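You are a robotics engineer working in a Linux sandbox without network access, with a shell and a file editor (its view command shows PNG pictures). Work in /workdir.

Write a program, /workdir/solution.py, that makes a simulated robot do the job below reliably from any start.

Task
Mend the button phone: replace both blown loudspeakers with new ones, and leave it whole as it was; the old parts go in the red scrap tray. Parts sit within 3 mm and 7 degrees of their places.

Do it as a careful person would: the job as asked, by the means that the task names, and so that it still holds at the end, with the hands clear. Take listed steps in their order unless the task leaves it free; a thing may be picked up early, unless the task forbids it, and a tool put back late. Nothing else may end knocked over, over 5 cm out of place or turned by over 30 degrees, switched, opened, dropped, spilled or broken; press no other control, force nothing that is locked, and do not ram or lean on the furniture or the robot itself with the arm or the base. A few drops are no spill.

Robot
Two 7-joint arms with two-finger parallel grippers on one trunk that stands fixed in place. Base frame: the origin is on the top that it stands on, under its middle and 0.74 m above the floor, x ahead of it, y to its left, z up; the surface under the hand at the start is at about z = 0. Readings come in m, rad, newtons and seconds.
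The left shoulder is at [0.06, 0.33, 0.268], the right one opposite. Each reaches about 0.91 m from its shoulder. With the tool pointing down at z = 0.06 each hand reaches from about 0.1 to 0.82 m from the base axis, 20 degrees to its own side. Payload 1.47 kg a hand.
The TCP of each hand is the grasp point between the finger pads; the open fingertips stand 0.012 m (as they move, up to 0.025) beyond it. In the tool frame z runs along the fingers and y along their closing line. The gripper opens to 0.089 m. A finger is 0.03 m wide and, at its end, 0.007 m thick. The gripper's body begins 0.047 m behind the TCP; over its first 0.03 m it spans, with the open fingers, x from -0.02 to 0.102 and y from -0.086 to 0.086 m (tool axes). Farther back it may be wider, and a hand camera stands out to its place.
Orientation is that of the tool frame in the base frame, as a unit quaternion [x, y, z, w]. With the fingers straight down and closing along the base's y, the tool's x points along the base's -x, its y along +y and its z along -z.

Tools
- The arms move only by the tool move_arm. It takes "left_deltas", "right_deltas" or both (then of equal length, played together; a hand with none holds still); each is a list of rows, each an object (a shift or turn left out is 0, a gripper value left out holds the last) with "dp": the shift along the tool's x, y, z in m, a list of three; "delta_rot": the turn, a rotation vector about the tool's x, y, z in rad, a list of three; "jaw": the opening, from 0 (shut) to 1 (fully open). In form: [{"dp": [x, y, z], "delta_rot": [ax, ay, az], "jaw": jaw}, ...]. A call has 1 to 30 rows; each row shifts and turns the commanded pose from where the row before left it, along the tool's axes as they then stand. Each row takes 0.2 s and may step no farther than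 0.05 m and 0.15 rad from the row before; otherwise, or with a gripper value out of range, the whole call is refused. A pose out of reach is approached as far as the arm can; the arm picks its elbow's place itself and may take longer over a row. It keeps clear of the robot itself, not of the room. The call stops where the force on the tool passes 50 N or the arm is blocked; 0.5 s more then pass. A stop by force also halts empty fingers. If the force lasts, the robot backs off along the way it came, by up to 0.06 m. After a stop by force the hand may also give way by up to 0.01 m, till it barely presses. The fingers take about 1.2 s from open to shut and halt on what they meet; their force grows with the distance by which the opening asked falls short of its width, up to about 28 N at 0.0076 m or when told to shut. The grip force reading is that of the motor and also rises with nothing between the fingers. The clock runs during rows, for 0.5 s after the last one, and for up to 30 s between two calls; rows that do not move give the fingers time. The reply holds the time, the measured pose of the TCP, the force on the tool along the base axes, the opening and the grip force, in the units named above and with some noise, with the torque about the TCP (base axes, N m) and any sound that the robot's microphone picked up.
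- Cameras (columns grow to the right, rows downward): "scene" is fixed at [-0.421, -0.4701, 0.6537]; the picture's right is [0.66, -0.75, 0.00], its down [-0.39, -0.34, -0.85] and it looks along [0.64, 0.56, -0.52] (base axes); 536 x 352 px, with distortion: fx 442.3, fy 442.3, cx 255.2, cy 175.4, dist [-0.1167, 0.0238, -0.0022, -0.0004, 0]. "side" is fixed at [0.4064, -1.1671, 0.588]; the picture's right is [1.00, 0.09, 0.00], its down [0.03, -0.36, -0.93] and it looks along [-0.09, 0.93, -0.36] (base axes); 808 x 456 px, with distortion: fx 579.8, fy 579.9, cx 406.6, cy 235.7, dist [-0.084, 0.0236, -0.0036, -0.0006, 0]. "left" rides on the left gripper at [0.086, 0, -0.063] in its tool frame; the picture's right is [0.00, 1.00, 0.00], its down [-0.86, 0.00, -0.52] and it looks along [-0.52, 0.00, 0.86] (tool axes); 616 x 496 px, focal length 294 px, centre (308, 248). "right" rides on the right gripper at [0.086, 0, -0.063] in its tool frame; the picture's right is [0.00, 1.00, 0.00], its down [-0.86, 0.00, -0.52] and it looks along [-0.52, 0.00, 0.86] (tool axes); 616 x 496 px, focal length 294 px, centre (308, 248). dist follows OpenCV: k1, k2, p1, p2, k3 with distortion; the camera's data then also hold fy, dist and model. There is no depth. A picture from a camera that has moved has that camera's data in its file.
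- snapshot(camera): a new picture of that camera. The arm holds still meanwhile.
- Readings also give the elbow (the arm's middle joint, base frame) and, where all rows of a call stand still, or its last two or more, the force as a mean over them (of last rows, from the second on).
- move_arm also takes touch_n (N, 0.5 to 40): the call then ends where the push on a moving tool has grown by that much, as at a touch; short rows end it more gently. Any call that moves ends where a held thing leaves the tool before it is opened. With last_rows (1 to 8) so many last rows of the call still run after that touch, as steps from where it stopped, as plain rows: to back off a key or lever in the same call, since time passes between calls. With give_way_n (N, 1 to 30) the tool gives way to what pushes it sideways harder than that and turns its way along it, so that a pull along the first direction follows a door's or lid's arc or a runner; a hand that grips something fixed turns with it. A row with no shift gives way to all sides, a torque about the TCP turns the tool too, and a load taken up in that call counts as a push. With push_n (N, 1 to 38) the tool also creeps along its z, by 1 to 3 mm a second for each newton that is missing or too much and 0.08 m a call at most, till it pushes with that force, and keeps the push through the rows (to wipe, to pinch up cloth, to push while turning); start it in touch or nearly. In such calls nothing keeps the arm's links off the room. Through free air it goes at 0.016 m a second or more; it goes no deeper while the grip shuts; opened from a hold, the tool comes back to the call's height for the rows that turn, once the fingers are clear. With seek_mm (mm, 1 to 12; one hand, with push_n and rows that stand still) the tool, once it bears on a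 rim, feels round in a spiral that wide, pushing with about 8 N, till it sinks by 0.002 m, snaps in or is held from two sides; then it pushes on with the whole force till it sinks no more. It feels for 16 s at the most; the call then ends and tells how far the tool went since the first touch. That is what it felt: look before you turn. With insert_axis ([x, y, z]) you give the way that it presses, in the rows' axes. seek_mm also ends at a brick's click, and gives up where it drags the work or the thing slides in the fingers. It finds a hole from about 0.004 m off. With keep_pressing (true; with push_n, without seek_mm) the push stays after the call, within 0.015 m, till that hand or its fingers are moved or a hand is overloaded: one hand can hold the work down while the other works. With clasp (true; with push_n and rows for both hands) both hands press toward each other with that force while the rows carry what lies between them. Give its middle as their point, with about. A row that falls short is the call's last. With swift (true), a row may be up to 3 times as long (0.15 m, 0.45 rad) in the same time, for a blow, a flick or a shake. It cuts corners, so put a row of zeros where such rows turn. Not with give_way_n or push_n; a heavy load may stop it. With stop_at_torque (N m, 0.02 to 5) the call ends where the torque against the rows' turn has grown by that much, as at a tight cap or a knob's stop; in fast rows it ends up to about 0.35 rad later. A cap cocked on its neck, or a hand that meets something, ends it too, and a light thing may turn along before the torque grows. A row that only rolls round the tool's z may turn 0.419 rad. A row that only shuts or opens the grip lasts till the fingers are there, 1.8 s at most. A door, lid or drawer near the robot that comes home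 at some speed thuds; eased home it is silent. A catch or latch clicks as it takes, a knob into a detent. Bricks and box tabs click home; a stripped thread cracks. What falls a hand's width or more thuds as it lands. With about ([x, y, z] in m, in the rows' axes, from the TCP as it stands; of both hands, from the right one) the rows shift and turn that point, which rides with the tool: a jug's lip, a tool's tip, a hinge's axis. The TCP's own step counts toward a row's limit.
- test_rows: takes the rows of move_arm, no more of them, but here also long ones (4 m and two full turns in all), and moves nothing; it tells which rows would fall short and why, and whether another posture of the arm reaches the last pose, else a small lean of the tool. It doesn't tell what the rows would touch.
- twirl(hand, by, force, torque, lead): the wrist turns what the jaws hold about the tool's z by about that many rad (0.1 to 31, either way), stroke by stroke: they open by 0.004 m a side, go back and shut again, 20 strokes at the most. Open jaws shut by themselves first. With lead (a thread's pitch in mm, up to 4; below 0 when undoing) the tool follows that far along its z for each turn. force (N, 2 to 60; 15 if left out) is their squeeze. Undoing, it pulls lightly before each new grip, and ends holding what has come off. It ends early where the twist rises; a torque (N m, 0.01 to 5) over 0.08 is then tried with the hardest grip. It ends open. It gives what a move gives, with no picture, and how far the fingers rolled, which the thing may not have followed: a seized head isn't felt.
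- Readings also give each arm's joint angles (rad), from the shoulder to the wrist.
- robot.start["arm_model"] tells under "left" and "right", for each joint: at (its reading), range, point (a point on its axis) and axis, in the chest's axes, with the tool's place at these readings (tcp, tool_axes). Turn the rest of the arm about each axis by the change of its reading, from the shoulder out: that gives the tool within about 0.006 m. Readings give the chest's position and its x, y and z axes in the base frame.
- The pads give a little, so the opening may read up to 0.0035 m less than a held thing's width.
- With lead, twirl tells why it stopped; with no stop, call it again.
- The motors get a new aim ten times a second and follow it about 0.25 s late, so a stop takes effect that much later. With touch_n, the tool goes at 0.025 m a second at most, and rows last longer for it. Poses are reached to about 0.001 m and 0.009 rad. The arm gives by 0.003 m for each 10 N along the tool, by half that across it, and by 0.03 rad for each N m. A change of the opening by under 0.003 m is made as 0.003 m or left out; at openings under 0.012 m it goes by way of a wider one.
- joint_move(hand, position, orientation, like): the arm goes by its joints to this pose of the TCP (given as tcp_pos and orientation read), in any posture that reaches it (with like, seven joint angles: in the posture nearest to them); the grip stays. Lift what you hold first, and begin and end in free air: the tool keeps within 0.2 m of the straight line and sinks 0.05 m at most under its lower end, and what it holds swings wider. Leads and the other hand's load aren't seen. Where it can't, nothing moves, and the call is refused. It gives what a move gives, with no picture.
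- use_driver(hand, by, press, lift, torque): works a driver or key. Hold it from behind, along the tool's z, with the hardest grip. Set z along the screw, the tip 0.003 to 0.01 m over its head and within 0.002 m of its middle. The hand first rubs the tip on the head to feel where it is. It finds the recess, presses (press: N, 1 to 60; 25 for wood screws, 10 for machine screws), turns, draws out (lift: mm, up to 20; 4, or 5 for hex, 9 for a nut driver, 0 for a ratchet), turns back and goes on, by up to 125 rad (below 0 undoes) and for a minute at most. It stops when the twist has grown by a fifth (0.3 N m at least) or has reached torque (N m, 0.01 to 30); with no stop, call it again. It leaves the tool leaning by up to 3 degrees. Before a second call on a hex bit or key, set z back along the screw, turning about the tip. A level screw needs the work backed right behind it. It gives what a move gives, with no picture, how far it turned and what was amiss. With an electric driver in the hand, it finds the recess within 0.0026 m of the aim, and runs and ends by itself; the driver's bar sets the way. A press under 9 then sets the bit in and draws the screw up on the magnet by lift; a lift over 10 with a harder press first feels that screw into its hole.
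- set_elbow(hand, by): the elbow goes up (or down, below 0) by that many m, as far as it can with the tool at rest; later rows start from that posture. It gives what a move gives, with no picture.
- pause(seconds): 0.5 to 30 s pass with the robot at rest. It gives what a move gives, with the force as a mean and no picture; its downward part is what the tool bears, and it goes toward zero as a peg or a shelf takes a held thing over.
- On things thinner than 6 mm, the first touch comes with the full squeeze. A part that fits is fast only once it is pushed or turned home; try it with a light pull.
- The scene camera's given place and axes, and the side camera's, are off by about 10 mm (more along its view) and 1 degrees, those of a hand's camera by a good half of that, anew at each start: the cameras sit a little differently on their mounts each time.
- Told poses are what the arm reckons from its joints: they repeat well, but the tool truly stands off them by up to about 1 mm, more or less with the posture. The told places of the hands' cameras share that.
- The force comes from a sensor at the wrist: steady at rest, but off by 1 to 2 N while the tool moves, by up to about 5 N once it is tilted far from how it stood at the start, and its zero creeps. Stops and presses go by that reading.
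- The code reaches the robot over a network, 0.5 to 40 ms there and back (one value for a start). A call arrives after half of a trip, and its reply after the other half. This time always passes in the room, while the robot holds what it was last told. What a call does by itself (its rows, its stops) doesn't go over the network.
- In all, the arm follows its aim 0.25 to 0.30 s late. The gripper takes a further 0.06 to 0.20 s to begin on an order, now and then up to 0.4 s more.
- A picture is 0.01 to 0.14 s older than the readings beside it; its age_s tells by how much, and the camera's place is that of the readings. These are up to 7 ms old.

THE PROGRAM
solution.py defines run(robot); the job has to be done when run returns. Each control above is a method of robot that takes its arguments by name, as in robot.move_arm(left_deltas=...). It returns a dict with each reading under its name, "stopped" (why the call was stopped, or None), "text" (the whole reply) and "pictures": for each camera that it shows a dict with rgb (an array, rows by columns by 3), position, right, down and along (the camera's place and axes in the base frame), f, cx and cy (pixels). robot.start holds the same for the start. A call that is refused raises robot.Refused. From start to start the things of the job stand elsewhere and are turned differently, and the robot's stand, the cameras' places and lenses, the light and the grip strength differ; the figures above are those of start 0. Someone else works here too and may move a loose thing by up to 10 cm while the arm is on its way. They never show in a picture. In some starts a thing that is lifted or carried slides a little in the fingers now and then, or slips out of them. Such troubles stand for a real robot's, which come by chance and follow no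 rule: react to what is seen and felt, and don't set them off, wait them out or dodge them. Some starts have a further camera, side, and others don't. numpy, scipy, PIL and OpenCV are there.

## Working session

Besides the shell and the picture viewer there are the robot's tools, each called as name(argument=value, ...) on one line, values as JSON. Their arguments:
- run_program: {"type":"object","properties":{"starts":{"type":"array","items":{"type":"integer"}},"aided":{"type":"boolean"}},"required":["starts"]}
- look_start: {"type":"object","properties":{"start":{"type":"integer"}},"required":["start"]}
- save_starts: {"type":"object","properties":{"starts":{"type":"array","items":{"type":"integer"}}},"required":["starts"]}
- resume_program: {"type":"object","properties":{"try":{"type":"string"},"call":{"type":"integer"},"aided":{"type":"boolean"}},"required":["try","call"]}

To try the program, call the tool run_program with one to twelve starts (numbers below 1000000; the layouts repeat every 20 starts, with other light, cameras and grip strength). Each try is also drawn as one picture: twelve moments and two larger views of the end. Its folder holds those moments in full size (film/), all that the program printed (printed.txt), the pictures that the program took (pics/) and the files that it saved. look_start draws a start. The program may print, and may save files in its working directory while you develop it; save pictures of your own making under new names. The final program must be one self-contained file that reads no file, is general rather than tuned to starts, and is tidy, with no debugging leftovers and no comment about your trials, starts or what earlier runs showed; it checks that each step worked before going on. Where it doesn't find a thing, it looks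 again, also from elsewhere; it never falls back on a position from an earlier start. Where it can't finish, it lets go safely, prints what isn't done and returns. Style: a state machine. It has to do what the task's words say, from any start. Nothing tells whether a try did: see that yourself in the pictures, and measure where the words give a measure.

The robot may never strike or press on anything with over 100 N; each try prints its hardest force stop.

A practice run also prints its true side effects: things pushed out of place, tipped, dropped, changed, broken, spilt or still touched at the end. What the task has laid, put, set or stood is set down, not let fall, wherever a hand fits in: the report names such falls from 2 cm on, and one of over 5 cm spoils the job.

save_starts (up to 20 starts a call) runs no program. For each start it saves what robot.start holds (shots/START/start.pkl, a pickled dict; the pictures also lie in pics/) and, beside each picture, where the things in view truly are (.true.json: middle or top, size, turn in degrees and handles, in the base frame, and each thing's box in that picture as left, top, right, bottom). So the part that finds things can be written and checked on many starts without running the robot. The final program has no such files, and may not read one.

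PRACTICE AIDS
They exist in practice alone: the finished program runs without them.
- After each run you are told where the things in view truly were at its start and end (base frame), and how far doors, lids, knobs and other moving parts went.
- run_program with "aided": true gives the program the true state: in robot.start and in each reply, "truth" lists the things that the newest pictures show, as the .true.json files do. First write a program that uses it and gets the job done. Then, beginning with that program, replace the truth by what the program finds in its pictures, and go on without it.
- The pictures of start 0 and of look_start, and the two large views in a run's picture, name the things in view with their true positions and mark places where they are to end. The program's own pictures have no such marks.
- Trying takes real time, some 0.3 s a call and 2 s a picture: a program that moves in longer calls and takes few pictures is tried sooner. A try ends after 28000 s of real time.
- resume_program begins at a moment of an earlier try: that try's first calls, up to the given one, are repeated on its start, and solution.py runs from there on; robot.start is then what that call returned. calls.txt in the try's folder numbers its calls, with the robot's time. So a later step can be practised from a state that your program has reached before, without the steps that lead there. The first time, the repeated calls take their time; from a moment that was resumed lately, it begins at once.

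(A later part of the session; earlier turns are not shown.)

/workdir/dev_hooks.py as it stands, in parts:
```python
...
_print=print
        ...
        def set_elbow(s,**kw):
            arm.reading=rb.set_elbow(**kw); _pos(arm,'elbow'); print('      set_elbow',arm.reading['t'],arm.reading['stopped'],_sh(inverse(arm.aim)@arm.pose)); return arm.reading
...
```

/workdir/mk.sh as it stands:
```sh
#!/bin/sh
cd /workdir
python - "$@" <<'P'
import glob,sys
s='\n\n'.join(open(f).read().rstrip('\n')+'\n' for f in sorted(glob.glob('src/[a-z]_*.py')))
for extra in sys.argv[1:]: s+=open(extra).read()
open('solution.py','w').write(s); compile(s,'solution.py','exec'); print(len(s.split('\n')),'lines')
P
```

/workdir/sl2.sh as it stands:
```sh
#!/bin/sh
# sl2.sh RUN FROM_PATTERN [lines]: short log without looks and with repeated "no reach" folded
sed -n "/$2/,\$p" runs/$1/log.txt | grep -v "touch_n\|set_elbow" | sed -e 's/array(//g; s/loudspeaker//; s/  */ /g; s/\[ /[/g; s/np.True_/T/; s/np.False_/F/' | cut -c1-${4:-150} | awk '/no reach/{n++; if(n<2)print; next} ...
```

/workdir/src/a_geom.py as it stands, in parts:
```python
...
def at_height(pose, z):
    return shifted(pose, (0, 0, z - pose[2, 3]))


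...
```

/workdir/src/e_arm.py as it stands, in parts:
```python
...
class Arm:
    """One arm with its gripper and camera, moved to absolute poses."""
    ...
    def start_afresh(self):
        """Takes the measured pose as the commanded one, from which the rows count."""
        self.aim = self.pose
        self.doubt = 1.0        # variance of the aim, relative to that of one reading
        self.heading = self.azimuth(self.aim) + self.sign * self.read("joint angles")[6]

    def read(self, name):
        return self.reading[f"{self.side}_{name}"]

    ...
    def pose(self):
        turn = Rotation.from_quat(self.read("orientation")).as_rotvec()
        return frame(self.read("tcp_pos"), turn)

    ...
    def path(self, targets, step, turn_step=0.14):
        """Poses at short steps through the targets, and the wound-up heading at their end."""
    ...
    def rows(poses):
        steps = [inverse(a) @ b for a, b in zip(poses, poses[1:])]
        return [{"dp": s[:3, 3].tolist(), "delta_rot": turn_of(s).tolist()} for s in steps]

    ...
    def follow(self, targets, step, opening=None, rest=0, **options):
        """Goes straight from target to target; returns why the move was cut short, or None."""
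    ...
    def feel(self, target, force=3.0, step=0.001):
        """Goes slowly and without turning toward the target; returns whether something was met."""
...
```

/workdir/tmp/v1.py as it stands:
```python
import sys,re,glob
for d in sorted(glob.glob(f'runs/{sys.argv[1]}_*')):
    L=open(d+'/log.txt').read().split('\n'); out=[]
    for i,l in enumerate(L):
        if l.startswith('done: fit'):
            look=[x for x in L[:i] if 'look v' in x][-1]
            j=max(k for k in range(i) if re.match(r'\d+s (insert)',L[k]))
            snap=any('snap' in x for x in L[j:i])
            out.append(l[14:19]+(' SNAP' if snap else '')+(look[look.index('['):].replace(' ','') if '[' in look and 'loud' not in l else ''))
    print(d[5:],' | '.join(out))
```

run_program(starts=[67,68,69,70,71,72,93,74,75,77,79,143], aided=true)

```text
start 67: the program ran to its end; ended at 288 s after 243 calls; force stops 0; side effects: none; picture: runs/040_start67/film.png
truly, at the start (base frame, m): new loudspeaker middle [0.102, 0.138, 0.005], turned -169.0 degrees; new loudspeaker middle [0.192, 0.139, 0.005], turned -70.0 degrees; button phone body middle [0.275, 0.16, 0.024], turned -90.0 degrees; green back cover middle [0.275, 0.16, 0.038], turned -90.0 degrees; red scrap tray top [0.275, -0.225, 0.004], turned -90.0 degrees; button phone leaflet middle [0.616, 0.135, 0.133], turned -100.0 degrees; spares board middle [0.275, -0.06, 0.004], turned -90.0 degrees; red scrap tray middle [0.275, -0.225, 0.013], turned -90.0 degrees
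truly, at the end (base frame, m): new loudspeaker middle [0.274, 0.111, 0.033], turned 170.0 degrees; new loudspeaker middle [0.275, 0.209, 0.033], turned 8.0 degrees; button phone body middle [0.275, 0.16, 0.024], turned -90.0 degrees; green back cover middle [0.275, 0.16, 0.038], turned -90.0 degrees; red scrap tray top [0.275, -0.225, 0.004], turned -90.0 degrees; spares board middle [0.275, -0.06, 0.004], turned -90.0 degrees; button phone leaflet middle [0.616, 0.135, 0.133], turned -100.0 degrees
real 895s; done 10; []

start 68: the program ran to its end; ended at 325 s after 260 calls; force stops 0; side effects: none; picture: runs/040_start68/film.png
truly, at the start (base frame, m): new loudspeaker middle [0.175, 0.051, 0.013], turned -42.0 degrees; new loudspeaker middle [0.117, -0.017, 0.01], turned 176.0 degrees; button phone body middle [0.275, 0.16, 0.024], turned -90.0 degrees; green back cover middle [0.275, 0.16, 0.038], turned -90.0 degrees; red scrap tray top [0.275, -0.225, 0.004], turned -90.0 degrees; button phone leaflet middle [0.597, 0.113, 0.133], turned -88.0 degrees; spares board middle [0.185, -0.014, 0.004], turned -53.0 degrees; red scrap tray middle [0.275, -0.225, 0.013], turned -90.0 degrees
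truly, at the end (base frame, m): new loudspeaker middle [0.275, 0.111, 0.033], turned -101.0 degrees; new loudspeaker middle [0.275, 0.209, 0.033], turned -144.0 degrees; button phone body middle [0.275, 0.16, 0.024], turned -90.0 degrees; green back cover middle [0.275, 0.16, 0.038], turned -90.0 degrees; red scrap tray top [0.275, -0.225, 0.004], turned -90.0 degrees; spares board middle [0.185, -0.014, 0.004], turned -53.0 degrees; button phone leaflet middle [0.597, 0.113, 0.133], turned -88.0 degrees; mug middle [0.69, -0.46, 0.048], turned 50.0 degrees
real 969s; done 11; ['trouble: the new loudspeaker sits badly between the fingers']

start 69: the program ran to its end; ended at 360 s after 278 calls; force stops 0; side effects: none; picture: runs/040_start69/film.png
truly, at the start (base frame, m): new loudspeaker middle [0.153, 0.15, 0.005], turned -142.0 degrees; new loudspeaker middle [0.187, -0.095, 0.013], turned -140.0 degrees; button phone body middle [0.275, 0.16, 0.024], turned -90.0 degrees; green back cover middle [0.275, 0.16, 0.038], turned -90.0 degrees; red scrap tray top [0.275, -0.225, 0.004], turned -90.0 degrees; button phone leaflet middle [0.548, 0.24, 0.133], turned -73.0 degrees; red scrap tray middle [0.275, -0.225, 0.013], turned -90.0 degrees; spares board middle [0.175, -0.025, 0.004], turned -99.0 degrees
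truly, at the end (base frame, m): new loudspeaker middle [0.275, 0.111, 0.033], turned 152.0 degrees; button phone body middle [0.275, 0.16, 0.024], turned -90.0 degrees; green back cover middle [0.275, 0.16, 0.038], turned -90.0 degrees; blown loudspeaker middle [0.268, -0.193, 0.009], turned -90.0 degrees; red scrap tray top [0.275, -0.225, 0.004], turned -90.0 degrees; button phone leaflet middle [0.548, 0.24, 0.133], turned -73.0 degrees; spares board middle [0.175, -0.025, 0.004], turned -99.0 degrees; mug middle [0.69, -0.46, 0.048], turned 50.0 degrees
real 981s; done 10; ['trouble: stopped in row 8 (left hand): the held thing left the tool; the commanded pose is', 'trouble: the fingers missed the new loudspeaker', 'trouble: the fingers missed the new loudspeaker', 'trouble: the fingers missed the battery', 'trouble: the fingers missed the battery']

start 70: the program ran to its end; ended at 296 s after 241 calls; force stops 0; side effects: none; picture: runs/040_start70/film.png
truly, at the start (base frame, m): new loudspeaker middle [0.186, 0.137, 0.005], turned -75.0 degrees; new loudspeaker middle [0.151, 0.094, 0.005], turned 78.0 degrees; button phone body middle [0.275, 0.16, 0.024], turned -90.0 degrees; green back cover middle [0.275, 0.16, 0.038], turned -90.0 degrees; red scrap tray top [0.275, -0.225, 0.004], turned -90.0 degrees; button phone leaflet middle [0.511, 0.062, 0.133], turned -97.0 degrees; spares board middle [0.275, -0.06, 0.004], turned -90.0 degrees; red scrap tray middle [0.275, -0.225, 0.013], turned -90.0 degrees
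truly, at the end (base frame, m): new loudspeaker middle [0.275, 0.209, 0.033], turned -23.0 degrees; new loudspeaker middle [0.275, 0.111, 0.033], turned 93.0 degrees; button phone body middle [0.275, 0.16, 0.024], turned -90.0 degrees; green back cover middle [0.275, 0.16, 0.038], turned -90.0 degrees; blown loudspeaker middle [0.268, -0.231, 0.009], turned -90.0 degrees; blown loudspeaker middle [0.268, -0.193, 0.009], turned -90.0 degrees; red scrap tray top [0.275, -0.225, 0.004], turned -90.0 degrees; button phone leaflet middle [0.511, 0.062, 0.133], turned -97.0 degrees; spares board middle [0.275, -0.06, 0.004], turned -90.0 degrees; mug middle [0.69, -0.46, 0.048], turned 50.0 degrees
real 898s; done 10; []

start 71: the program ran to its end; ended at 331 s after 270 calls; force stops 0; side effects: none; picture: runs/040_start71/film.png
truly, at the start (base frame, m): new loudspeaker middle [0.356, 0.199, 0.005], turned 13.0 degrees; new loudspeaker middle [0.323, -0.024, 0.013], turned -29.0 degrees; button phone body middle [0.275, 0.16, 0.024], turned -90.0 degrees; green back cover middle [0.275, 0.16, 0.038], turned -90.0 degrees; red scrap tray top [0.275, -0.225, 0.004], turned -90.0 degrees; button phone leaflet middle [0.605, 0.138, 0.133], turned -107.0 degrees; spares board middle [0.287, -0.063, 0.004], turned -90.0 degrees; red scrap tray middle [0.275, -0.225, 0.013], turned -90.0 degrees
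truly, at the end (base frame, m): new loudspeaker middle [0.275, 0.209, 0.033], turned 4.0 degrees; new loudspeaker middle [0.275, 0.111, 0.033], turned -125.0 degrees; button phone body middle [0.275, 0.16, 0.024], turned -90.0 degrees; green back cover middle [0.275, 0.16, 0.038], turned -90.0 degrees; blown loudspeaker middle [0.269, -0.233, 0.009], turned -90.0 degrees; blown loudspeaker middle [0.269, -0.193, 0.009], turned -89.0 degrees; red scrap tray top [0.275, -0.225, 0.004], turned -90.0 degrees; spares board middle [0.287, -0.063, 0.004], turned -90.0 degrees; button phone leaflet middle [0.605, 0.138, 0.133], turned -107.0 degrees
real 970s; done 10; ['trouble: the fingers missed the battery']

start 72: the program ran to its end; ended at 289 s after 237 calls; force stops 0; side effects: none; picture: runs/040_start72/film.png
truly, at the start (base frame, m): new loudspeaker middle [0.361, 0.014, 0.005], turned 125.0 degrees; new loudspeaker middle [0.154, 0.052, 0.005], turned 47.0 degrees; button phone body middle [0.275, 0.16, 0.024], turned -90.0 degrees; green back cover middle [0.275, 0.16, 0.038], turned -90.0 degrees; red scrap tray top [0.275, -0.225, 0.004], turned -90.0 degrees; button phone leaflet middle [0.516, 0.041, 0.133], turned -98.0 degrees; spares board middle [0.275, -0.06, 0.004], turned -90.0 degrees; red scrap tray middle [0.275, -0.225, 0.013], turned -90.0 degrees
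truly, at the end (base frame, m): new loudspeaker middle [0.275, 0.209, 0.033], turned -139.0 degrees; new loudspeaker middle [0.275, 0.111, 0.033], turned 69.0 degrees; button phone body middle [0.275, 0.16, 0.024], turned -90.0 degrees; green back cover middle [0.275, 0.16, 0.038], turned -90.0 degrees; blown loudspeaker middle [0.27, -0.23, 0.009], turned -90.0 degrees; red scrap tray top [0.275, -0.225, 0.004], turned -90.0 degrees; button phone leaflet middle [0.516, 0.041, 0.133], turned -98.0 degrees; spares board middle [0.275, -0.06, 0.004], turned -90.0 degrees
real 839s; done 10; []

start 93: the program ran to its end; ended at 282 s after 239 calls; force stops 0; side effects: none; picture: runs/040_start93/film.png
truly, at the start (base frame, m): new loudspeaker middle [0.391, -0.107, 0.005], turned 121.0 degrees; new loudspeaker middle [0.308, 0.01, 0.005], turned 41.0 degrees; button phone body middle [0.225, 0.11, 0.024], turned -90.0 degrees; green back cover middle [0.225, 0.11, 0.038], turned -90.0 degrees; red scrap tray top [0.225, -0.275, 0.004], turned -90.0 degrees; button phone leaflet middle [0.501, 0.225, 0.133], turned -79.0 degrees; red scrap tray middle [0.225, -0.275, 0.013], turned -90.0 degrees; spares board middle [0.225, -0.11, 0.004], turned -90.0 degrees
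truly, at the end (base frame, m): new loudspeaker middle [0.225, 0.061, 0.033], turned 90.0 degrees; new loudspeaker middle [0.225, 0.159, 0.033], turned 44.0 degrees; button phone body middle [0.225, 0.11, 0.024], turned -90.0 degrees; green back cover middle [0.225, 0.11, 0.038], turned -90.0 degrees; blown loudspeaker middle [0.216, -0.282, 0.009], turned -91.0 degrees; blown loudspeaker middle [0.22, -0.242, 0.009], turned -90.0 degrees; red scrap tray top [0.225, -0.275, 0.004], turned -90.0 degrees; spares board middle [0.225, -0.11, 0.004], turned -90.0 degrees; button phone leaflet middle [0.501, 0.225, 0.133], turned -79.0 degrees; mug middle [0.64, -0.51, 0.048], turned 50.0 degrees
real 864s; done 10; []

start 74: the program ran to its end; ended at 333 s after 285 calls; force stops 0; side effects: none; picture: runs/040_start74/film.png
truly, at the start (base frame, m): new loudspeaker middle [0.16, -0.091, 0.005], turned -159.0 degrees; new loudspeaker middle [0.423, -0.035, 0.009], turned -114.0 degrees; button phone body middle [0.275, 0.16, 0.024], turned -90.0 degrees; green back cover middle [0.275, 0.16, 0.038], turned -90.0 degrees; red scrap tray top [0.275, -0.225, 0.004], turned -90.0 degrees; button phone leaflet middle [0.629, 0.181, 0.133], turned -90.0 degrees; spares board middle [0.345, -0.017, 0.004], turned -61.0 degrees; red scrap tray middle [0.275, -0.225, 0.013], turned -90.0 degrees
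truly, at the end (base frame, m): new loudspeaker middle [0.275, 0.111, 0.033], turned -145.0 degrees; new loudspeaker middle [0.275, 0.208, 0.033], turned 121.0 degrees; button phone body middle [0.275, 0.16, 0.024], turned -90.0 degrees; green back cover middle [0.275, 0.16, 0.038], turned -90.0 degrees; blown loudspeaker middle [0.267, -0.231, 0.009], turned -91.0 degrees; blown loudspeaker middle [0.267, -0.195, 0.009], turned -89.0 degrees; red scrap tray top [0.275, -0.225, 0.004], turned -90.0 degrees; spares board middle [0.345, -0.017, 0.004], turned -61.0 degrees; button phone leaflet middle [0.629, 0.181, 0.133], turned -90.0 degrees
real 960s; done 11; ['trouble: the new loudspeaker sits badly between the fingers', 'trouble: the fingers missed the battery']

start 75: the program ran to its end; ended at 288 s after 237 calls; force stops 0; side effects: none; picture: runs/040_start75/film.png
truly, at the start (base frame, m): new loudspeaker middle [0.205, -0.085, 0.013], turned -148.0 degrees; new loudspeaker middle [0.13, -0.007, 0.013], turned -97.0 degrees; button phone body middle [0.275, 0.16, 0.024], turned -90.0 degrees; green back cover middle [0.275, 0.16, 0.038], turned -90.0 degrees; red scrap tray top [0.275, -0.225, 0.004], turned -90.0 degrees; button phone leaflet middle [0.588, 0.273, 0.133], turned -89.0 degrees; red scrap tray middle [0.275, -0.225, 0.013], turned -90.0 degrees; spares board middle [0.172, -0.045, 0.004], turned -101.0 degrees
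truly, at the end (base frame, m): new loudspeaker middle [0.275, 0.209, 0.033], turned -53.0 degrees; new loudspeaker middle [0.275, 0.111, 0.033], turned -127.0 degrees; button phone body middle [0.275, 0.16, 0.024], turned -90.0 degrees; green back cover middle [0.275, 0.16, 0.038], turned -90.0 degrees; red scrap tray top [0.275, -0.225, 0.004], turned -90.0 degrees; spares board middle [0.172, -0.045, 0.004], turned -101.0 degrees; button phone leaflet middle [0.588, 0.273, 0.133], turned -89.0 degrees
real 846s; done 10; []

start 77: the program ran to its end; ended at 287 s after 235 calls; force stops 0; side effects: none; picture: runs/040_start77/film.png
truly, at the start (base frame, m): new loudspeaker middle [0.131, 0.066, 0.005], turned -13.0 degrees; new loudspeaker middle [0.349, 0.124, 0.005], turned -175.0 degrees; button phone body middle [0.275, 0.16, 0.024], turned -90.0 degrees; green back cover middle [0.275, 0.16, 0.038], turned -90.0 degrees; red scrap tray top [0.275, -0.225, 0.004], turned -90.0 degrees; button phone leaflet middle [0.517, 0.091, 0.133], turned -98.0 degrees; spares board middle [0.275, -0.06, 0.004], turned -90.0 degrees; red scrap tray middle [0.275, -0.225, 0.013], turned -90.0 degrees
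truly, at the end (base frame, m): new loudspeaker middle [0.275, 0.208, 0.033], turned -98.0 degrees; button phone body middle [0.275, 0.16, 0.024], turned -90.0 degrees; green back cover middle [0.275, 0.16, 0.038], turned -90.0 degrees; blown loudspeaker middle [0.268, -0.231, 0.009], turned -90.0 degrees; blown loudspeaker middle [0.27, -0.193, 0.009], turned -90.0 degrees; red scrap tray top [0.275, -0.225, 0.004], turned -90.0 degrees; button phone leaflet middle [0.517, 0.091, 0.133], turned -98.0 degrees; spares board middle [0.275, -0.06, 0.004], turned -90.0 degrees; mug middle [0.69, -0.46, 0.048], turned 50.0 degrees
real 850s; done 10; []

start 79: the program ran to its end; ended at 292 s after 238 calls; force stops 0; side effects: none; picture: runs/040_start79/film.png
truly, at the start (base frame, m): new loudspeaker middle [0.372, 0.121, 0.005], turned 83.0 degrees; new loudspeaker middle [0.138, -0.026, 0.005], turned -32.0 degrees; button phone body middle [0.275, 0.16, 0.024], turned -90.0 degrees; green back cover middle [0.275, 0.16, 0.038], turned -90.0 degrees; red scrap tray top [0.275, -0.225, 0.004], turned -90.0 degrees; button phone leaflet middle [0.51, 0.07, 0.133], turned -89.0 degrees; spares board middle [0.275, -0.06, 0.004], turned -90.0 degrees; red scrap tray middle [0.275, -0.225, 0.013], turned -90.0 degrees
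truly, at the end (base frame, m): new loudspeaker middle [0.275, 0.209, 0.033], turned 175.0 degrees; new loudspeaker middle [0.275, 0.111, 0.033], turned -70.0 degrees; button phone body middle [0.275, 0.16, 0.024], turned -90.0 degrees; green back cover middle [0.275, 0.16, 0.038], turned -90.0 degrees; blown loudspeaker middle [0.268, -0.23, 0.009], turned -91.0 degrees; blown loudspeaker middle [0.268, -0.193, 0.009], turned -90.0 degrees; red scrap tray top [0.275, -0.225, 0.004], turned -90.0 degrees; button phone leaflet middle [0.51, 0.07, 0.133], turned -89.0 degrees; spares board middle [0.275, -0.06, 0.004], turned -90.0 degrees
real 859s; done 10; []

start 143: the program ran to its end; ended at 390 s after 299 calls; force stops 0; side effects: none; picture: runs/040_start143/film.png
truly, at the start (base frame, m): new loudspeaker middle [0.119, -0.209, 0.005], turned 42.0 degrees; new loudspeaker middle [0.332, -0.394, 0.005], turned -124.0 degrees; button phone body middle [0.223, -0.117, 0.024], turned -45.0 degrees; green back cover middle [0.223, -0.117, 0.038], turned -45.0 degrees; red scrap tray top [0.495, -0.389, 0.004], turned -45.0 degrees; button phone leaflet middle [0.413, -0.024, 0.133], turned -42.0 degrees; red scrap tray middle [0.495, -0.389, 0.013], turned -45.0 degrees; spares board middle [0.378, -0.272, 0.004], turned -45.0 degrees
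truly, at the end (base frame, m): new loudspeaker middle [0.258, -0.151, 0.033], turned 14.0 degrees; new loudspeaker middle [0.188, -0.082, 0.033], turned 112.0 degrees; button phone body middle [0.223, -0.117, 0.024], turned -45.0 degrees; green back cover middle [0.223, -0.117, 0.038], turned -45.0 degrees; red scrap tray top [0.495, -0.389, 0.004], turned -45.0 degrees; button phone leaflet middle [0.413, -0.024, 0.133], turned -42.0 degrees; spares board middle [0.378, -0.272, 0.004], turned -45.0 degrees
real 1137s; done 11; ['trouble: the fingers missed the new loudspeaker', 'trouble: the new loudspeaker sits badly between the fingers']
```

```bash
cd /workdir; python tmp/v1.py 040 | cut -c1-190; ./sl2.sh 040_start69 "held thing left" 75 150
```

```text
040_start143 new l | new l | inner SNAP[([0.223,-0.117,0.035],-45.0,0)] | batte[([0.223,-0.117,0.036],-45.0,0)] | back  SNAP[([0.223,-0.117,0.038],-45.0,0)]
040_start67 new l | new l | inner SNAP[([0.275,0.16,0.035],-90.0,0)] | batte[([0.275,0.16,0.036],-90.0,0)] | back  SNAP[([0.275,0.16,0.038],-90.0,0)]
040_start68 new l | new l | inner SNAP[([0.275,0.16,0.035],-90.0,0)] | batte[([0.275,0.16,0.036],-90.0,0)] | back  SNAP[([0.275,0.16,0.038],-90.0,0)]
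040_start69 new l | new l | inner SNAP[([0.275,0.16,0.035],-90.0,0)] | batte[([0.275,0.16,0.036],-90.0,0)] | back  SNAP[([0.275,0.16,0.038],-90.0,0)]
040_start70 new l | new l | inner SNAP[([0.275,0.16,0.035],-90.0,0)] | batte[([0.275,0.16,0.036],-90.0,0)] | back  SNAP[([0.275,0.16,0.038],-90.0,0)]
040_start71 new l | new l | inner SNAP[([0.275,0.16,0.035],-90.0,0)] | batte[([0.275,0.161,0.036],-90.0,0)] | back  SNAP[([0.275,0.16,0.038],-90.0,0)]
040_start72 new l | new l | inner SNAP[([0.275,0.16,0.035],-90.0,0)] | batte[([0.275,0.16,0.036],-90.0,0)] | back  SNAP[([0.275,0.16,0.038],-90.0,0)]
040_start74 new l | new l | inner SNAP[([0.275,0.16,0.035],-90.0,0)] | batte[([0.275,0.16,0.036],-90.0,0)] | back  SNAP[([0.275,0.16,0.038],-90.0,0)]
040_start75 new l | new l | inner SNAP[([0.275,0.16,0.035],-90.0,0)] | batte[([0.275,0.16,0.036],-90.0,0)] | back  SNAP[([0.275,0.16,0.038],-90.0,0)]
040_start77 new l | new l | inner SNAP[([0.275,0.16,0.035],-90.0,0)] | batte[([0.275,0.16,0.036],-90.0,0)] | back  SNAP[([0.275,0.16,0.038],-90.0,0)]
040_start79 new l | new l | inner SNAP[([0.275,0.16,0.035],-90.0,0)] | batte[([0.275,0.16,0.036],-90.0,0)] | back  SNAP[([0.275,0.16,0.038],-90.0,0)]
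040_start93 new l | new l | inner SNAP[([0.225,0.11,0.035],-90.0,0)] | batte[([0.225,0.111,0.036],-90.0,0)] | back  SNAP[([0.225,0.11,0.038],-90.0,0)]
 79.1 row 8 (left hand): the held thing left the tool; the commanded pose is now the measured one [278.8 332.5 75. ] [-0.8, -0.1, 0.0] 0.0325
trouble: stopped in row 8 (left hand): the held thing left the tool; the commanded pose is now the measured one
79s recover battery left
80s locate battery left
 look v014 [([0.266, 0.323, 0.006], -100.0, 0)]
 recognise ([265.4, 323.6, 11.5, -0.4, -0.5, -100.6]), '', '')
done: lay aside the battery
87s locate inner cover left
 look v015 [([0.275, 0.16, 0.035], -90.0, 0)]
 recognise ([274.5, 160.3, 42.1, -0.1, -0.1, -90.1]), 'home', [-0. , 0.1, -0. , -0.1, -0.1, -0.1]))
94s grip inner cover left
 100.5 ['heard: pop'] [274.2 112.1 71.8] [-0.2, 0.4, -0.3] 0.0508
101s lay_aside inner cover left
 look v016 [([0.28, -0.044, 0.055], -90.0, 1)]
 look_at_grip [-48.8 0.1 -13.5 0.1 0.6 -0.1]
 set_down [280. -44. 13.5 0. 0. -90. ]
done: lay aside the inner cover
113s locate blown left
 look v017 [([0.275, 0.209, 0.033], -90.0, 0), ([0.275, 0.111, 0.033], -90.0, 0)]
 recognise ([274.4, 111.2, 38. , 0. , 0. , -90. ]), 'home', [0., 0., 0., 0., 0., 0.]))
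116s grip blown left
122s scrap blown left
 look v018 [([0.275, -0.197, 0.054], -90.0, 1)]
 find_tray [275.1 -225.4 25. 0. 0. 90. ]
 set_down [268.1 -193.4 14. 0. 0. -90. ]
 look v019 [([0.268, -0.193, 0.009], -90.0, 0)]
done: scrap the blown 
135s locate blown left
 look v020 [([0.275, 0.209, 0.033], -90.0, 0)]
 recognise ([274.4, 209.2, 38. , 0. , 0. , -90. ]), 'home', [0., 0., 0., 0., 0., 0.]))
138s grip blown left
145s scrap blown left
 look v021 [([0.27, -0.234, 0.055], -90.0, 0)]
 find_tray [275.1 -222.4 25. 0. 0. 90. ]
 set_down [268.1 -230.4 14. 0. 0. -90. ]
 look v022 [([0.268, -0.23, 0.009], -89.0, 0), ([0.268, -0.193, 0.009], -90.0, 0)]
done: scrap the blown 
158s locate new left
 look v023 [([0.153, 0.15, 0.005], -142.0, 0), ([0.187, -0.095, 0.013], -140.0, 0)]
 recognise ([186.1, -94. , 18. , 1.7, -0.7, -0. ]), '', '')
161s grip new left
172s insert new left
 look v024 [([0.153, 0.15, 0.005], -142.0, 0), ([0.275, 0.111, 0.053], 153.0, 0)]
 look_at_grip [0.4 -0.1 -19.5 0.1 -0.7 0. ]
 off home [-0. 3.4 3.4 0.3 0.2 -0.4]
 feel_depth [0.1 -0.1 -19.8 0.1 -0.7 0. ]
 off home [-0.2 -0.3 0.4 -0.2 -0. 0.1]
184s inspect new left
 look v025 [([0.153, 0.15, 0.005], -142.0, 0), ([0.275, 0.111, 0.033], 152.0, 0)]
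 lies_at_home (T, [-0.4, -0.4, 0. , -0.2, -0.7, 0. ]))
done: fit the new 
185s locate new left
 look v026 [([0.153, 0.15, 0.005], -142.0, 0), ([0.275, 0.111, 0.033], 152.0, 0)]
 recognise ([150.6, 145.8, 18. , -0.4, 1.7, 123.6]), '', '')
187s grip new left
trouble: the fingers missed the new 
194s recover new left
195s locate new left
 look v027 [([0.153, 0.15, 0.005], -142.0, 0), ([0.275, 0.111, 0.033], 152.0, 0)]
 recognise ([152.4, 150.1, 10. , -1.7, -0.4, 119.7]), '', '')
198s grip new left
trouble: the fingers missed the new 
204s recover new left
206s locate new left
 look v028 [([0.153, 0.15, 0.005], -142.0, 0), ([0.275, 0.111, 0.033], 152.0, 0)]
 recognise ([151.9, 150.1, 10. , -1. , 0.3, 119.7]), '', '')
208s grip new left
216s insert new left
 look v029 [([0.276, 0.21, 0.054], -34.0, 0), ([0.275, 0.111, 0.033], 152.0, 0)]
 look_at_grip [-0.4 -0. -18.4 0.2 -0.7 0. ]
 off home [-0.3 2.6 3.7 0.1 -0.2 -0.1]
 feel_depth [-0.9 -0. -19. 0.2 -0.7 0. ]
 off home [0.3 -0. 0.6 0. 0.1 0.2]
231s inspect new left
 look v030 [([0.275, 0.209, 0.033], -34.0, 0), ([0.275, 0.111, 0.033], 152.0, 0)]
```

```bash
cd /workdir && for r in 69 71 74 143; do echo == $r; grep -B4 -A5 "fingers missed" runs/040_start$r/log.txt | grep -v "recover\|^--\|locate" | sed -e 's/array(//g; s/  */ /g' | cut -c1-170; done; awk '$1>186 && $1<216' runs/040_start69/posture.txt | cut -c1-130
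```

```text
== 69
 look v026 [([0.153, 0.15, 0.005], -142.0, 0), ([0.275, 0.111, 0.033], 152.0, 0)]
 recognise ([150.6, 145.8, 18. , -0.4, 1.7, 123.6]), '', '')
187s grip new loudspeaker left
 191.7 {'touch_n': 4} [150.6 145.7 37.9] [-0.1, -0.5, 0.3] 0.0335
trouble: the fingers missed the new loudspeaker
 look v027 [([0.153, 0.15, 0.005], -142.0, 0), ([0.275, 0.111, 0.033], 152.0, 0)]
 recognise ([152.4, 150.1, 10. , -1.7, -0.4, 119.7]), '', '')
198s grip new loudspeaker left
 201.3 {'touch_n': 4} [152.4 149.7 48.3] [-0.4, -0.3, 0.2] 0.0341
trouble: the fingers missed the new loudspeaker
 look v028 [([0.153, 0.15, 0.005], -142.0, 0), ([0.275, 0.111, 0.033], 152.0, 0)]
 recognise ([151.9, 150.1, 10. , -1. , 0.3, 119.7]), '', '')
208s grip new loudspeaker left
 look v035 [([0.266, 0.323, 0.006], -100.0, 0)]
 recognise ([ 265.4, 323.3, 11.1, -0.9, -0.1, -100.7]), '', '')
268s grip battery left
 271.5 {'touch_n': 4} [265.9 323.3 35.7] [-0.6, -0.2, 0.2] 0.0552
trouble: the fingers missed the battery
 set_elbow 277.4 None [-0.2 -0.1 0.2 0.1 -0.2 -0. ]
 look v036 [([0.266, 0.323, 0.006], -101.0, 0)]
 recognise ([ 265.4, 323.5, 11.4, -0.8, -0.4, -100.7]), '', '')
279s grip battery left
 282.4 {'touch_n': 4} [262.8 308.5 44.1] [-0.3, -0.4, 0.1] 0.0555
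trouble: the fingers missed the battery
 set_elbow 288.0 None [ 0.4 -0. -0.3 0.1 -0. -0.1]
 look v037 [([0.266, 0.323, 0.006], -101.0, 0)]
 recognise ([ 265.3, 323.6, 11.6, -0. , -0.6, -100.6]), '', '')
== 71
 look v033 [([0.376, 0.116, 0.006], -90.0, 0)]
 recognise ([375.7, 115.9, 9.5, -0.5, 0.3, -90.3]), '', '')
262s grip battery left
 265.5 {'touch_n': 4} [376.1 116.1 27. ] [-0.1, 0.1, 0.1] 0.0553
trouble: the fingers missed the battery
 look v034 [([0.402, 0.02, 0.006], -88.0, 0)]
 recognise None
272s seek battery left
== 74
 look v035 [([0.373, 0.16, 0.006], -90.0, 0)]
 recognise ([372.5, 159.6, 10.6, 0.2, 0.2, -89.8]), '', '')
252s grip battery left
 255.2 {'touch_n': 4} [372.4 160.1 27.2] [0.4, 0.5, -0.3] 0.0552
trouble: the fingers missed the battery
 look v036 [([0.433, 0.103, 0.006], -95.0, 0)]
 recognise ([432.7, 103.6, 10.8, -0.6, -0.3, -94.7]), '', '')
 look v037 [([0.433, 0.103, 0.006], -95.0, 0)]
== 143
 no reach right [ 118.8 -209.5 29.7] 75 0.0
 no reach right [ 126.5 -207.4 29.7] -165 0.0
 no reach right [ 115.6 -215. 30.2] 60 0.25
 193.4 {'touch_n': 4} [ 124.2 -206.3 30.3] [0.5, 0.7, 0.4] 0.0336
trouble: the fingers missed the new loudspeaker
 set_elbow 197.6 None [-0.1 0.1 -0.3 0.1 -0.1 0. ]
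 set_elbow 199.8 None [ 0.2 -0. 0.3 0. 0.2 0. ]
 no reach right [ 118.8 -209.5 29.7] 90 0.0
187.4 l move [157 147  90] az -62 j [ 57 -47   8 178   8  48 -53] elbow [-43 474 508]
189.7 l move [151 146  57] az -64 j [ 62 -38   3 181   3  37 -72] elbow [ -7 450 532]
195.4 l move [151 147 105] az -64 j [ 51 -52  17 177  17  54 -82] elbow [-77 474 489]
198.1 l move [151 145  90] az -64 j [  57  -47   10  178   10   49 -107] elbow [-47 476 505]
199.4 l move [152 150  50] az -63 j [  49  -37   23  181   24   37 -119] elbow [-47 422 530]
204.9 l move [153 150 123] az -63 j [  47  -56   19  175   19   61 -119] elbow [-101  475  472]
205.7 l move [180 136 123] az -58 j [  42  -46   18  171   16   55 -122] elbow [-81 436 508]
208.3 l move [152 150  90] az -63 j [  54  -49   13  179   13   50 -143] elbow [-60 473 500]
210.8 l move [152 150  50] az -63 j [107 -59 -65 177 -64  60 -94] elbow [175 545 439]
215.4 l move [151 150  45] az -63 j [107 -57 -66 177 -65  58 -94] elbow [173 540 447]
```

```bash
cd /workdir && grep -n " 19[5-9]\.\| 20[0-4]\.\|26[89]\.\|27[0-3]\." runs/040_start69/calls.txt | cut -c1-200 | head -30; head -3 runs/040_start69/calls.txt | cut -c1-200; cat tmp/q2.py; awk '$1>264 && $1<296' runs/040_start69/posture.txt | cut -c1-130
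```

```text
153:153 195.4 s move_arm
154:154 195.5 s test_rows
155:155 198.1 s move_arm
156:156 198.1 s snapshot
157:157 198.2 s test_rows
158:158 199.4 s move_arm
159:159 201.3 s move_arm
160:160 202.7 s move_arm
161:161 204.0 s move_arm
162:162 204.9 s move_arm
210:210 268.2 s move_arm
211:211 268.2 s snapshot
212:212 268.2 s test_rows
213:213 269.4 s move_arm
214:214 271.5 s move_arm
215:215 273.0 s move_arm
1 1.2 s move_arm
2 2.1 s move_arm
3 3.8 s joint_move

def run(robot):
    J=Job(robot); _restore(J,'/workdir/runs/031_start56/state1272.pkl')
    a,b=J.arms
    a.rise(0.2); a.swing(a.handy); a.move(hand_pose((0.27,-0.12,0.11),-np.pi/2))
    def t(x,y,z,h,lean=(0,0,0)):
        tg=hand_pose((x,y,z),np.radians(h),lean)
        rows=a.rows(a.path([at_height(tg,0.08),tg,at_height(tg,0.115)],0.1,0.4)[0])
        return robot.test_rows(left_deltas=rows)['text']
    for az,rad,j1 in ((-0.6,0.38,0),(-0.6,0.38,0.3),(-0.6,0.38,0.7)):
        spot=b.shoulder+rad*np.array([np.cos(az),np.sin(az)])
        target=hand_pose((*spot,HIGH),az+2.3)
        try:
            b.reading=robot.joint_move(hand='right',position=target[:3,3].tolist(),like=[j1,-0.3,az-j1,2.0,0,1.45,-2.3],orientation=Rotation.from_matrix(target[:3,:3]).as_quat().tolist())
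        except Exception as e: _print(az,e); continue
        _print('az',az,rad,j1,np.round(np.degrees(b.read('joint angles'))),b.read('elbow'))
        for h in (-90,0,-45,-135):
            line=''
            for x,y in ((0.195,-0.19),(0.175,-0.19),(0.155,-0.19),(0.195,-0.225),(0.175,-0.225),(0.155,-0.225),(0.195,-0.26),(0.175,-0.26)):
                tx=t(x,y,0.033,h); ok='fall short' not in tx
                line+='+' if ok else '.'
            _print('   h',h,line)
268.2 l move [265 324  90] az -2 j [ -7 -47  13 178  13  49  73] elbow [-118  295  504]
269.4 l move [265 324  50] az -2 j [ -8 -36  17 181  16  35  72] elbow [-67 298 535]
275.7 l move [265 323 112] az -2 j [-13 -54  20 176  19  57  68] elbow [-137  265  481]
276.4 l move [269 293 113] az -10 j [ -9 -52  25 174  22  56  73] elbow [-134  277  488]
277.4 l elbow [269 293 112] az -10 j [ -5 -50  19 175  18  55  76] elbow [-131  295  493]
279.1 l move [265 324  90] az -2 j [ -9 -47  16 178  15  50  70] elbow [-117  286  503]
280.3 l move [263 309  50] az -6 j [ -7 -37  21 181  22  36  72] elbow [-73 295 532]
286.4 l move [263 308 120] az -6 j [-10 -56  20 175  19  60  71] elbow [-148  276  475]
287.1 l move [267 279 120] az -14 j [ -6 -52  24 173  22  58  76] elbow [-140  287  485]
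288.0 l elbow [267 279 120] az -14 j [ -1 -51  18 174  17  57  80] elbow [-136  308  491]
289.8 l move [268 279 360] az -14 j [ -7 -52  10 135   8  97  80] elbow [-138  297  488]
```

```bash
cd /workdir && cat > tmp/q3.py <<'P'

def run(robot):
    a=Arm(robot,'left')
    def st(tag): _print(tag,a.reading['t'],np.round(a.pose[:3,3]*1e3,1),np.round(np.degrees(a.read('joint angles'))),np.round(np.array(a.read('elbow'))*1e3),a.reading['stopped'])
    st('start'); top=a.aim; tg=at_height(a.aim,0.0295)
    _print(robot.test_rows(left_deltas=a.rows(a.path([tg],0.003)[0]))['text'][:300])
    a.feel(tg,4,0.003); st('feel'); _print(a.reading['text'][:300])
    a.start_afresh(); a.feel(tg,4,0.003); st('feel2')
    a.start_afresh(); a.follow([top],0.01); st('up')
    a.start_afresh()
    a.reading=robot.set_elbow(hand='left',by=-0.05); st('elbow')
    a.start_afresh(); a.feel(tg,4,0.003); st('feel3')
    a.start_afresh(); a.follow([top],0.01); st('up')
    a.reading=robot.set_elbow(hand='left',by=0.4); st('elbow up')
    a.start_afresh(); a.follow([tg],0.003); st('plain'); _print(a.reading['text'][:300])
P
./mk.sh dev_hooks.py tmp/q3.py
```

```text
1911 lines
```

resume_program(try="040_start69", call=158, aided=true)

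```text
start 69: the program ran to its end; ended at 210 s after 9 calls; force stops 0; side effects: none; picture: runs/041_start69/film.png
truly, at the start (base frame, m): new loudspeaker middle [0.153, 0.15, 0.005], turned -142.0 degrees; new loudspeaker middle [0.187, -0.095, 0.013], turned -140.0 degrees; button phone body middle [0.275, 0.16, 0.024], turned -90.0 degrees; green back cover middle [0.275, 0.16, 0.038], turned -90.0 degrees; red scrap tray top [0.275, -0.225, 0.004], turned -90.0 degrees; button phone leaflet middle [0.548, 0.24, 0.133], turned -73.0 degrees; red scrap tray middle [0.275, -0.225, 0.013], turned -90.0 degrees; spares board middle [0.175, -0.025, 0.004], turned -99.0 degrees
truly, at the end (base frame, m): new loudspeaker middle [0.275, 0.111, 0.033], turned 152.0 degrees; thick phone battery middle [0.266, 0.323, 0.006], turned -100.0 degrees; button phone body middle [0.275, 0.16, 0.024], turned -90.0 degrees; grey inner cover middle [0.28, -0.045, 0.007], turned -90.0 degrees; green back cover middle [0.38, 0.1, 0.008], turned -90.0 degrees; blown loudspeaker middle [0.268, -0.193, 0.009], turned -90.0 degrees; red scrap tray top [0.275, -0.225, 0.004], turned -90.0 degrees; spares board middle [0.175, -0.025, 0.004], turned -99.0 degrees; red scrap tray middle [0.275, -0.225, 0.013], turned -90.0 degrees; button phone leaflet middle [0.548, 0.24, 0.133], turned -73.0 degrees; mug middle [0.69, -0.46, 0.048], turned 50.0 degrees
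start 199.4 [152.5 149.3  50. ] [  49.  -37.   23.  181.   24.   37. -119.] [-47. 422. 530.] None
every row is in reach
feel 201.3 [152.4 149.7  48. ] [  49.  -37.   23.  181.   24.   36. -119.] [-45. 420. 532.] None
t: 201.3
left_tcp_pos: [0.1524, 0.1497, 0.048]
left_orientation: [-0.109, 0.994, 0.0, -0.001]
left_contact_force: [-0.6, 0.0, 0.3]
left_wrist_torque: [0.01, -0.08, 0.01]
left_grip_width: 0.0341
left_grip_force: 0.0
left_joint angles: [0.86, -0.642, 0.403, 3.163, 0.419, 0.623, -2.079]
left_elbow: [-0
feel2 203.3 [152.4 149.7  48. ] [  49.  -37.   23.  181.   24.   36. -119.] [-45. 420. 532.] None
up 204.0 [152.4 149.8  50.1] [  49.  -37.   23.  181.   24.   37. -119.] [-47. 423. 530.] None
elbow 204.8 [152.4 149.7  50. ] [  49.  -37.   23.  181.   24.   36. -119.] [-47. 423. 530.] None
feel3 206.8 [152.9 149.5  42.6] [  49.  -34.   23.  181.   24.   33. -119.] [-38. 412. 537.] None
up 207.5 [152.8 149.1  50.2] [  49.  -37.   23.  181.   23.   37. -119.] [-46. 420. 531.] None
elbow up 208.3 [152.7 149.2  50. ] [  49.  -37.   23.  181.   23.   37. -119.] [-46. 420. 531.] None
plain 210.3 [152.5 148.8  43.4] [  49.  -34.   23.  181.   24.   34. -119.] [-38. 412. 537.] None
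t: 210.3
left_tcp_pos: [0.1525, 0.1488, 0.0434]
left_orientation: [-0.107, 0.994, 0.002, -0.001]
left_contact_force: [-0.4, 0.1, 0.4]
left_wrist_torque: [-0.01, -0.06, 0.0]
left_grip_width: 0.0341
left_grip_force: 0.0
left_joint angles: [0.86, -0.602, 0.407, 3.159, 0.415, 0.59, -2.079]
left_elbow: [
```

```bash
cd /workdir && cat > tmp/q3.py <<'P'

def run(robot):
    a=Arm(robot,'left')
    def st(tag): _print(tag,a.reading['t'],np.round(a.pose[:3,3]*1e3,1),np.round(np.degrees(a.read('joint angles'))),np.round(np.array(a.read('elbow'))*1e3),a.reading['stopped'])
    st('start'); top=a.aim; tg=at_height(a.aim,0.0295)
    def up(z):
        a.start_afresh(); a.follow([at_height(top,z)],0.04); a.reading=robot.set_elbow(hand='left',by=0.4); a.start_afresh(); st('  up')
    for z,by in ((0.05,-0.15),(0.09,-0.03),(0.09,-0.06),(0.09,-0.1)):
        up(z)
        a.reading=robot.set_elbow(hand='left',by=by); st(f'elbow {by}'); _print('     ',[l for l in a.reading['text'].split('\n') if not l.startswith(('left_','right_','chest','t:'))][:2])
        a.start_afresh(); a.follow([top],0.04); st('  top')
        a.start_afresh(); a.feel(tg,4,0.003); st('  feel')
P
./mk.sh dev_hooks.py tmp/q3.py
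```

```text
1908 lines
```

resume_program(try="040_start69", call=158, aided=true)

```text
start 69: the program ran to its end; ended at 223 s after 20 calls; force stops 0; side effects: none; picture: runs/042_start69/film.png
truly, at the start (base frame, m): new loudspeaker middle [0.153, 0.15, 0.005], turned -142.0 degrees; new loudspeaker middle [0.187, -0.095, 0.013], turned -140.0 degrees; button phone body middle [0.275, 0.16, 0.024], turned -90.0 degrees; green back cover middle [0.275, 0.16, 0.038], turned -90.0 degrees; red scrap tray top [0.275, -0.225, 0.004], turned -90.0 degrees; button phone leaflet middle [0.548, 0.24, 0.133], turned -73.0 degrees; red scrap tray middle [0.275, -0.225, 0.013], turned -90.0 degrees; spares board middle [0.175, -0.025, 0.004], turned -99.0 degrees
truly, at the end (base frame, m): new loudspeaker middle [0.153, 0.15, 0.005], turned -142.0 degrees; new loudspeaker middle [0.275, 0.111, 0.033], turned 152.0 degrees; thick phone battery middle [0.266, 0.323, 0.006], turned -100.0 degrees; button phone body middle [0.275, 0.16, 0.024], turned -90.0 degrees; grey inner cover middle [0.28, -0.045, 0.007], turned -90.0 degrees; green back cover middle [0.38, 0.1, 0.008], turned -90.0 degrees; blown loudspeaker middle [0.268, -0.23, 0.009], turned -89.0 degrees; blown loudspeaker middle [0.268, -0.193, 0.009], turned -90.0 degrees; red scrap tray top [0.275, -0.225, 0.004], turned -90.0 degrees; spares board middle [0.175, -0.025, 0.004], turned -99.0 degrees; red scrap tray middle [0.275, -0.225, 0.013], turned -90.0 degrees; button phone leaflet middle [0.548, 0.24, 0.133], turned -73.0 degrees; mug middle [0.69, -0.46, 0.048], turned 50.0 degrees
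start 199.4 [152.5 149.3  50. ] [  49.  -37.   23.  181.   24.   37. -119.] [-47. 422. 530.] None
  up 201.0 [152.4 149.5  49.9] [  49.  -37.   23.  181.   24.   37. -119.] [-47. 423. 530.] None
elbow -0.15 201.8 [152.4 149.6  49.9] [  49.  -37.   23.  181.   24.   37. -119.] [-47. 423. 530.] None
      ['left hand out of reach, approached as far as the arm can: row 1']
  top 202.5 [152.4 149.5  49.9] [  49.  -37.   23.  181.   24.   37. -119.] [-47. 423. 530.] None
  feel 204.5 [152.7 149.1  44.4] [  49.  -35.   23.  181.   24.   34. -119.] [-40. 415. 535.] None
  up 206.4 [152.4 149.9  90.3] [  54.  -48.   13.  179.   12.   50. -113.] [-58. 473. 501.] None
elbow -0.03 207.9 [152.3 149.3  90.6] [ 91. -54. -38. 177. -36.  57. -80.] [ 94. 544. 472.] None
      []
  top 208.8 [152.2 149.   49.7] [ 91. -42. -44. 179. -43.  43. -78.] [ 99. 497. 512.] None
  feel 210.8 [152.4 149.9  29.3] [ 91. -33. -47. 180. -46.  34. -77.] [101. 458. 533.] None
  up 212.8 [153.  149.3  90.4] [ 78. -49. -22. 178. -21.  52. -91.] [ 41. 521. 496.] None
elbow -0.06 214.0 [153.2 149.2  90.5] [100. -61. -49. 175. -47.  64. -72.] [138. 559. 442.] None
      []
  top 215.0 [151.8 149.3  49.8] [101. -49. -57. 178. -56.  51. -69.] [142. 522. 480.] None
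  feel 216.9 [153.2 149.8  30. ] [103. -41. -63. 178. -60.  43. -67.] [144. 490. 504.] None
  up 219.1 [152.3 149.1  89.4] [ 78. -49. -22. 178. -21.  51. -91.] [ 39. 520. 496.] None
elbow -0.1 220.4 [152.5 149.1  89.4] [108. -69. -58. 174. -55.  73. -65.] [182. 569. 397.] None
      []
  top 221.2 [152.4 149.1  50. ] [109. -61. -68. 176. -66.  63. -62.] [189. 548. 425.] None
  feel 223.1 [152.5 149.3  29.8] [112. -56. -75. 176. -72.  58. -60.] [195. 530. 442.] None
```

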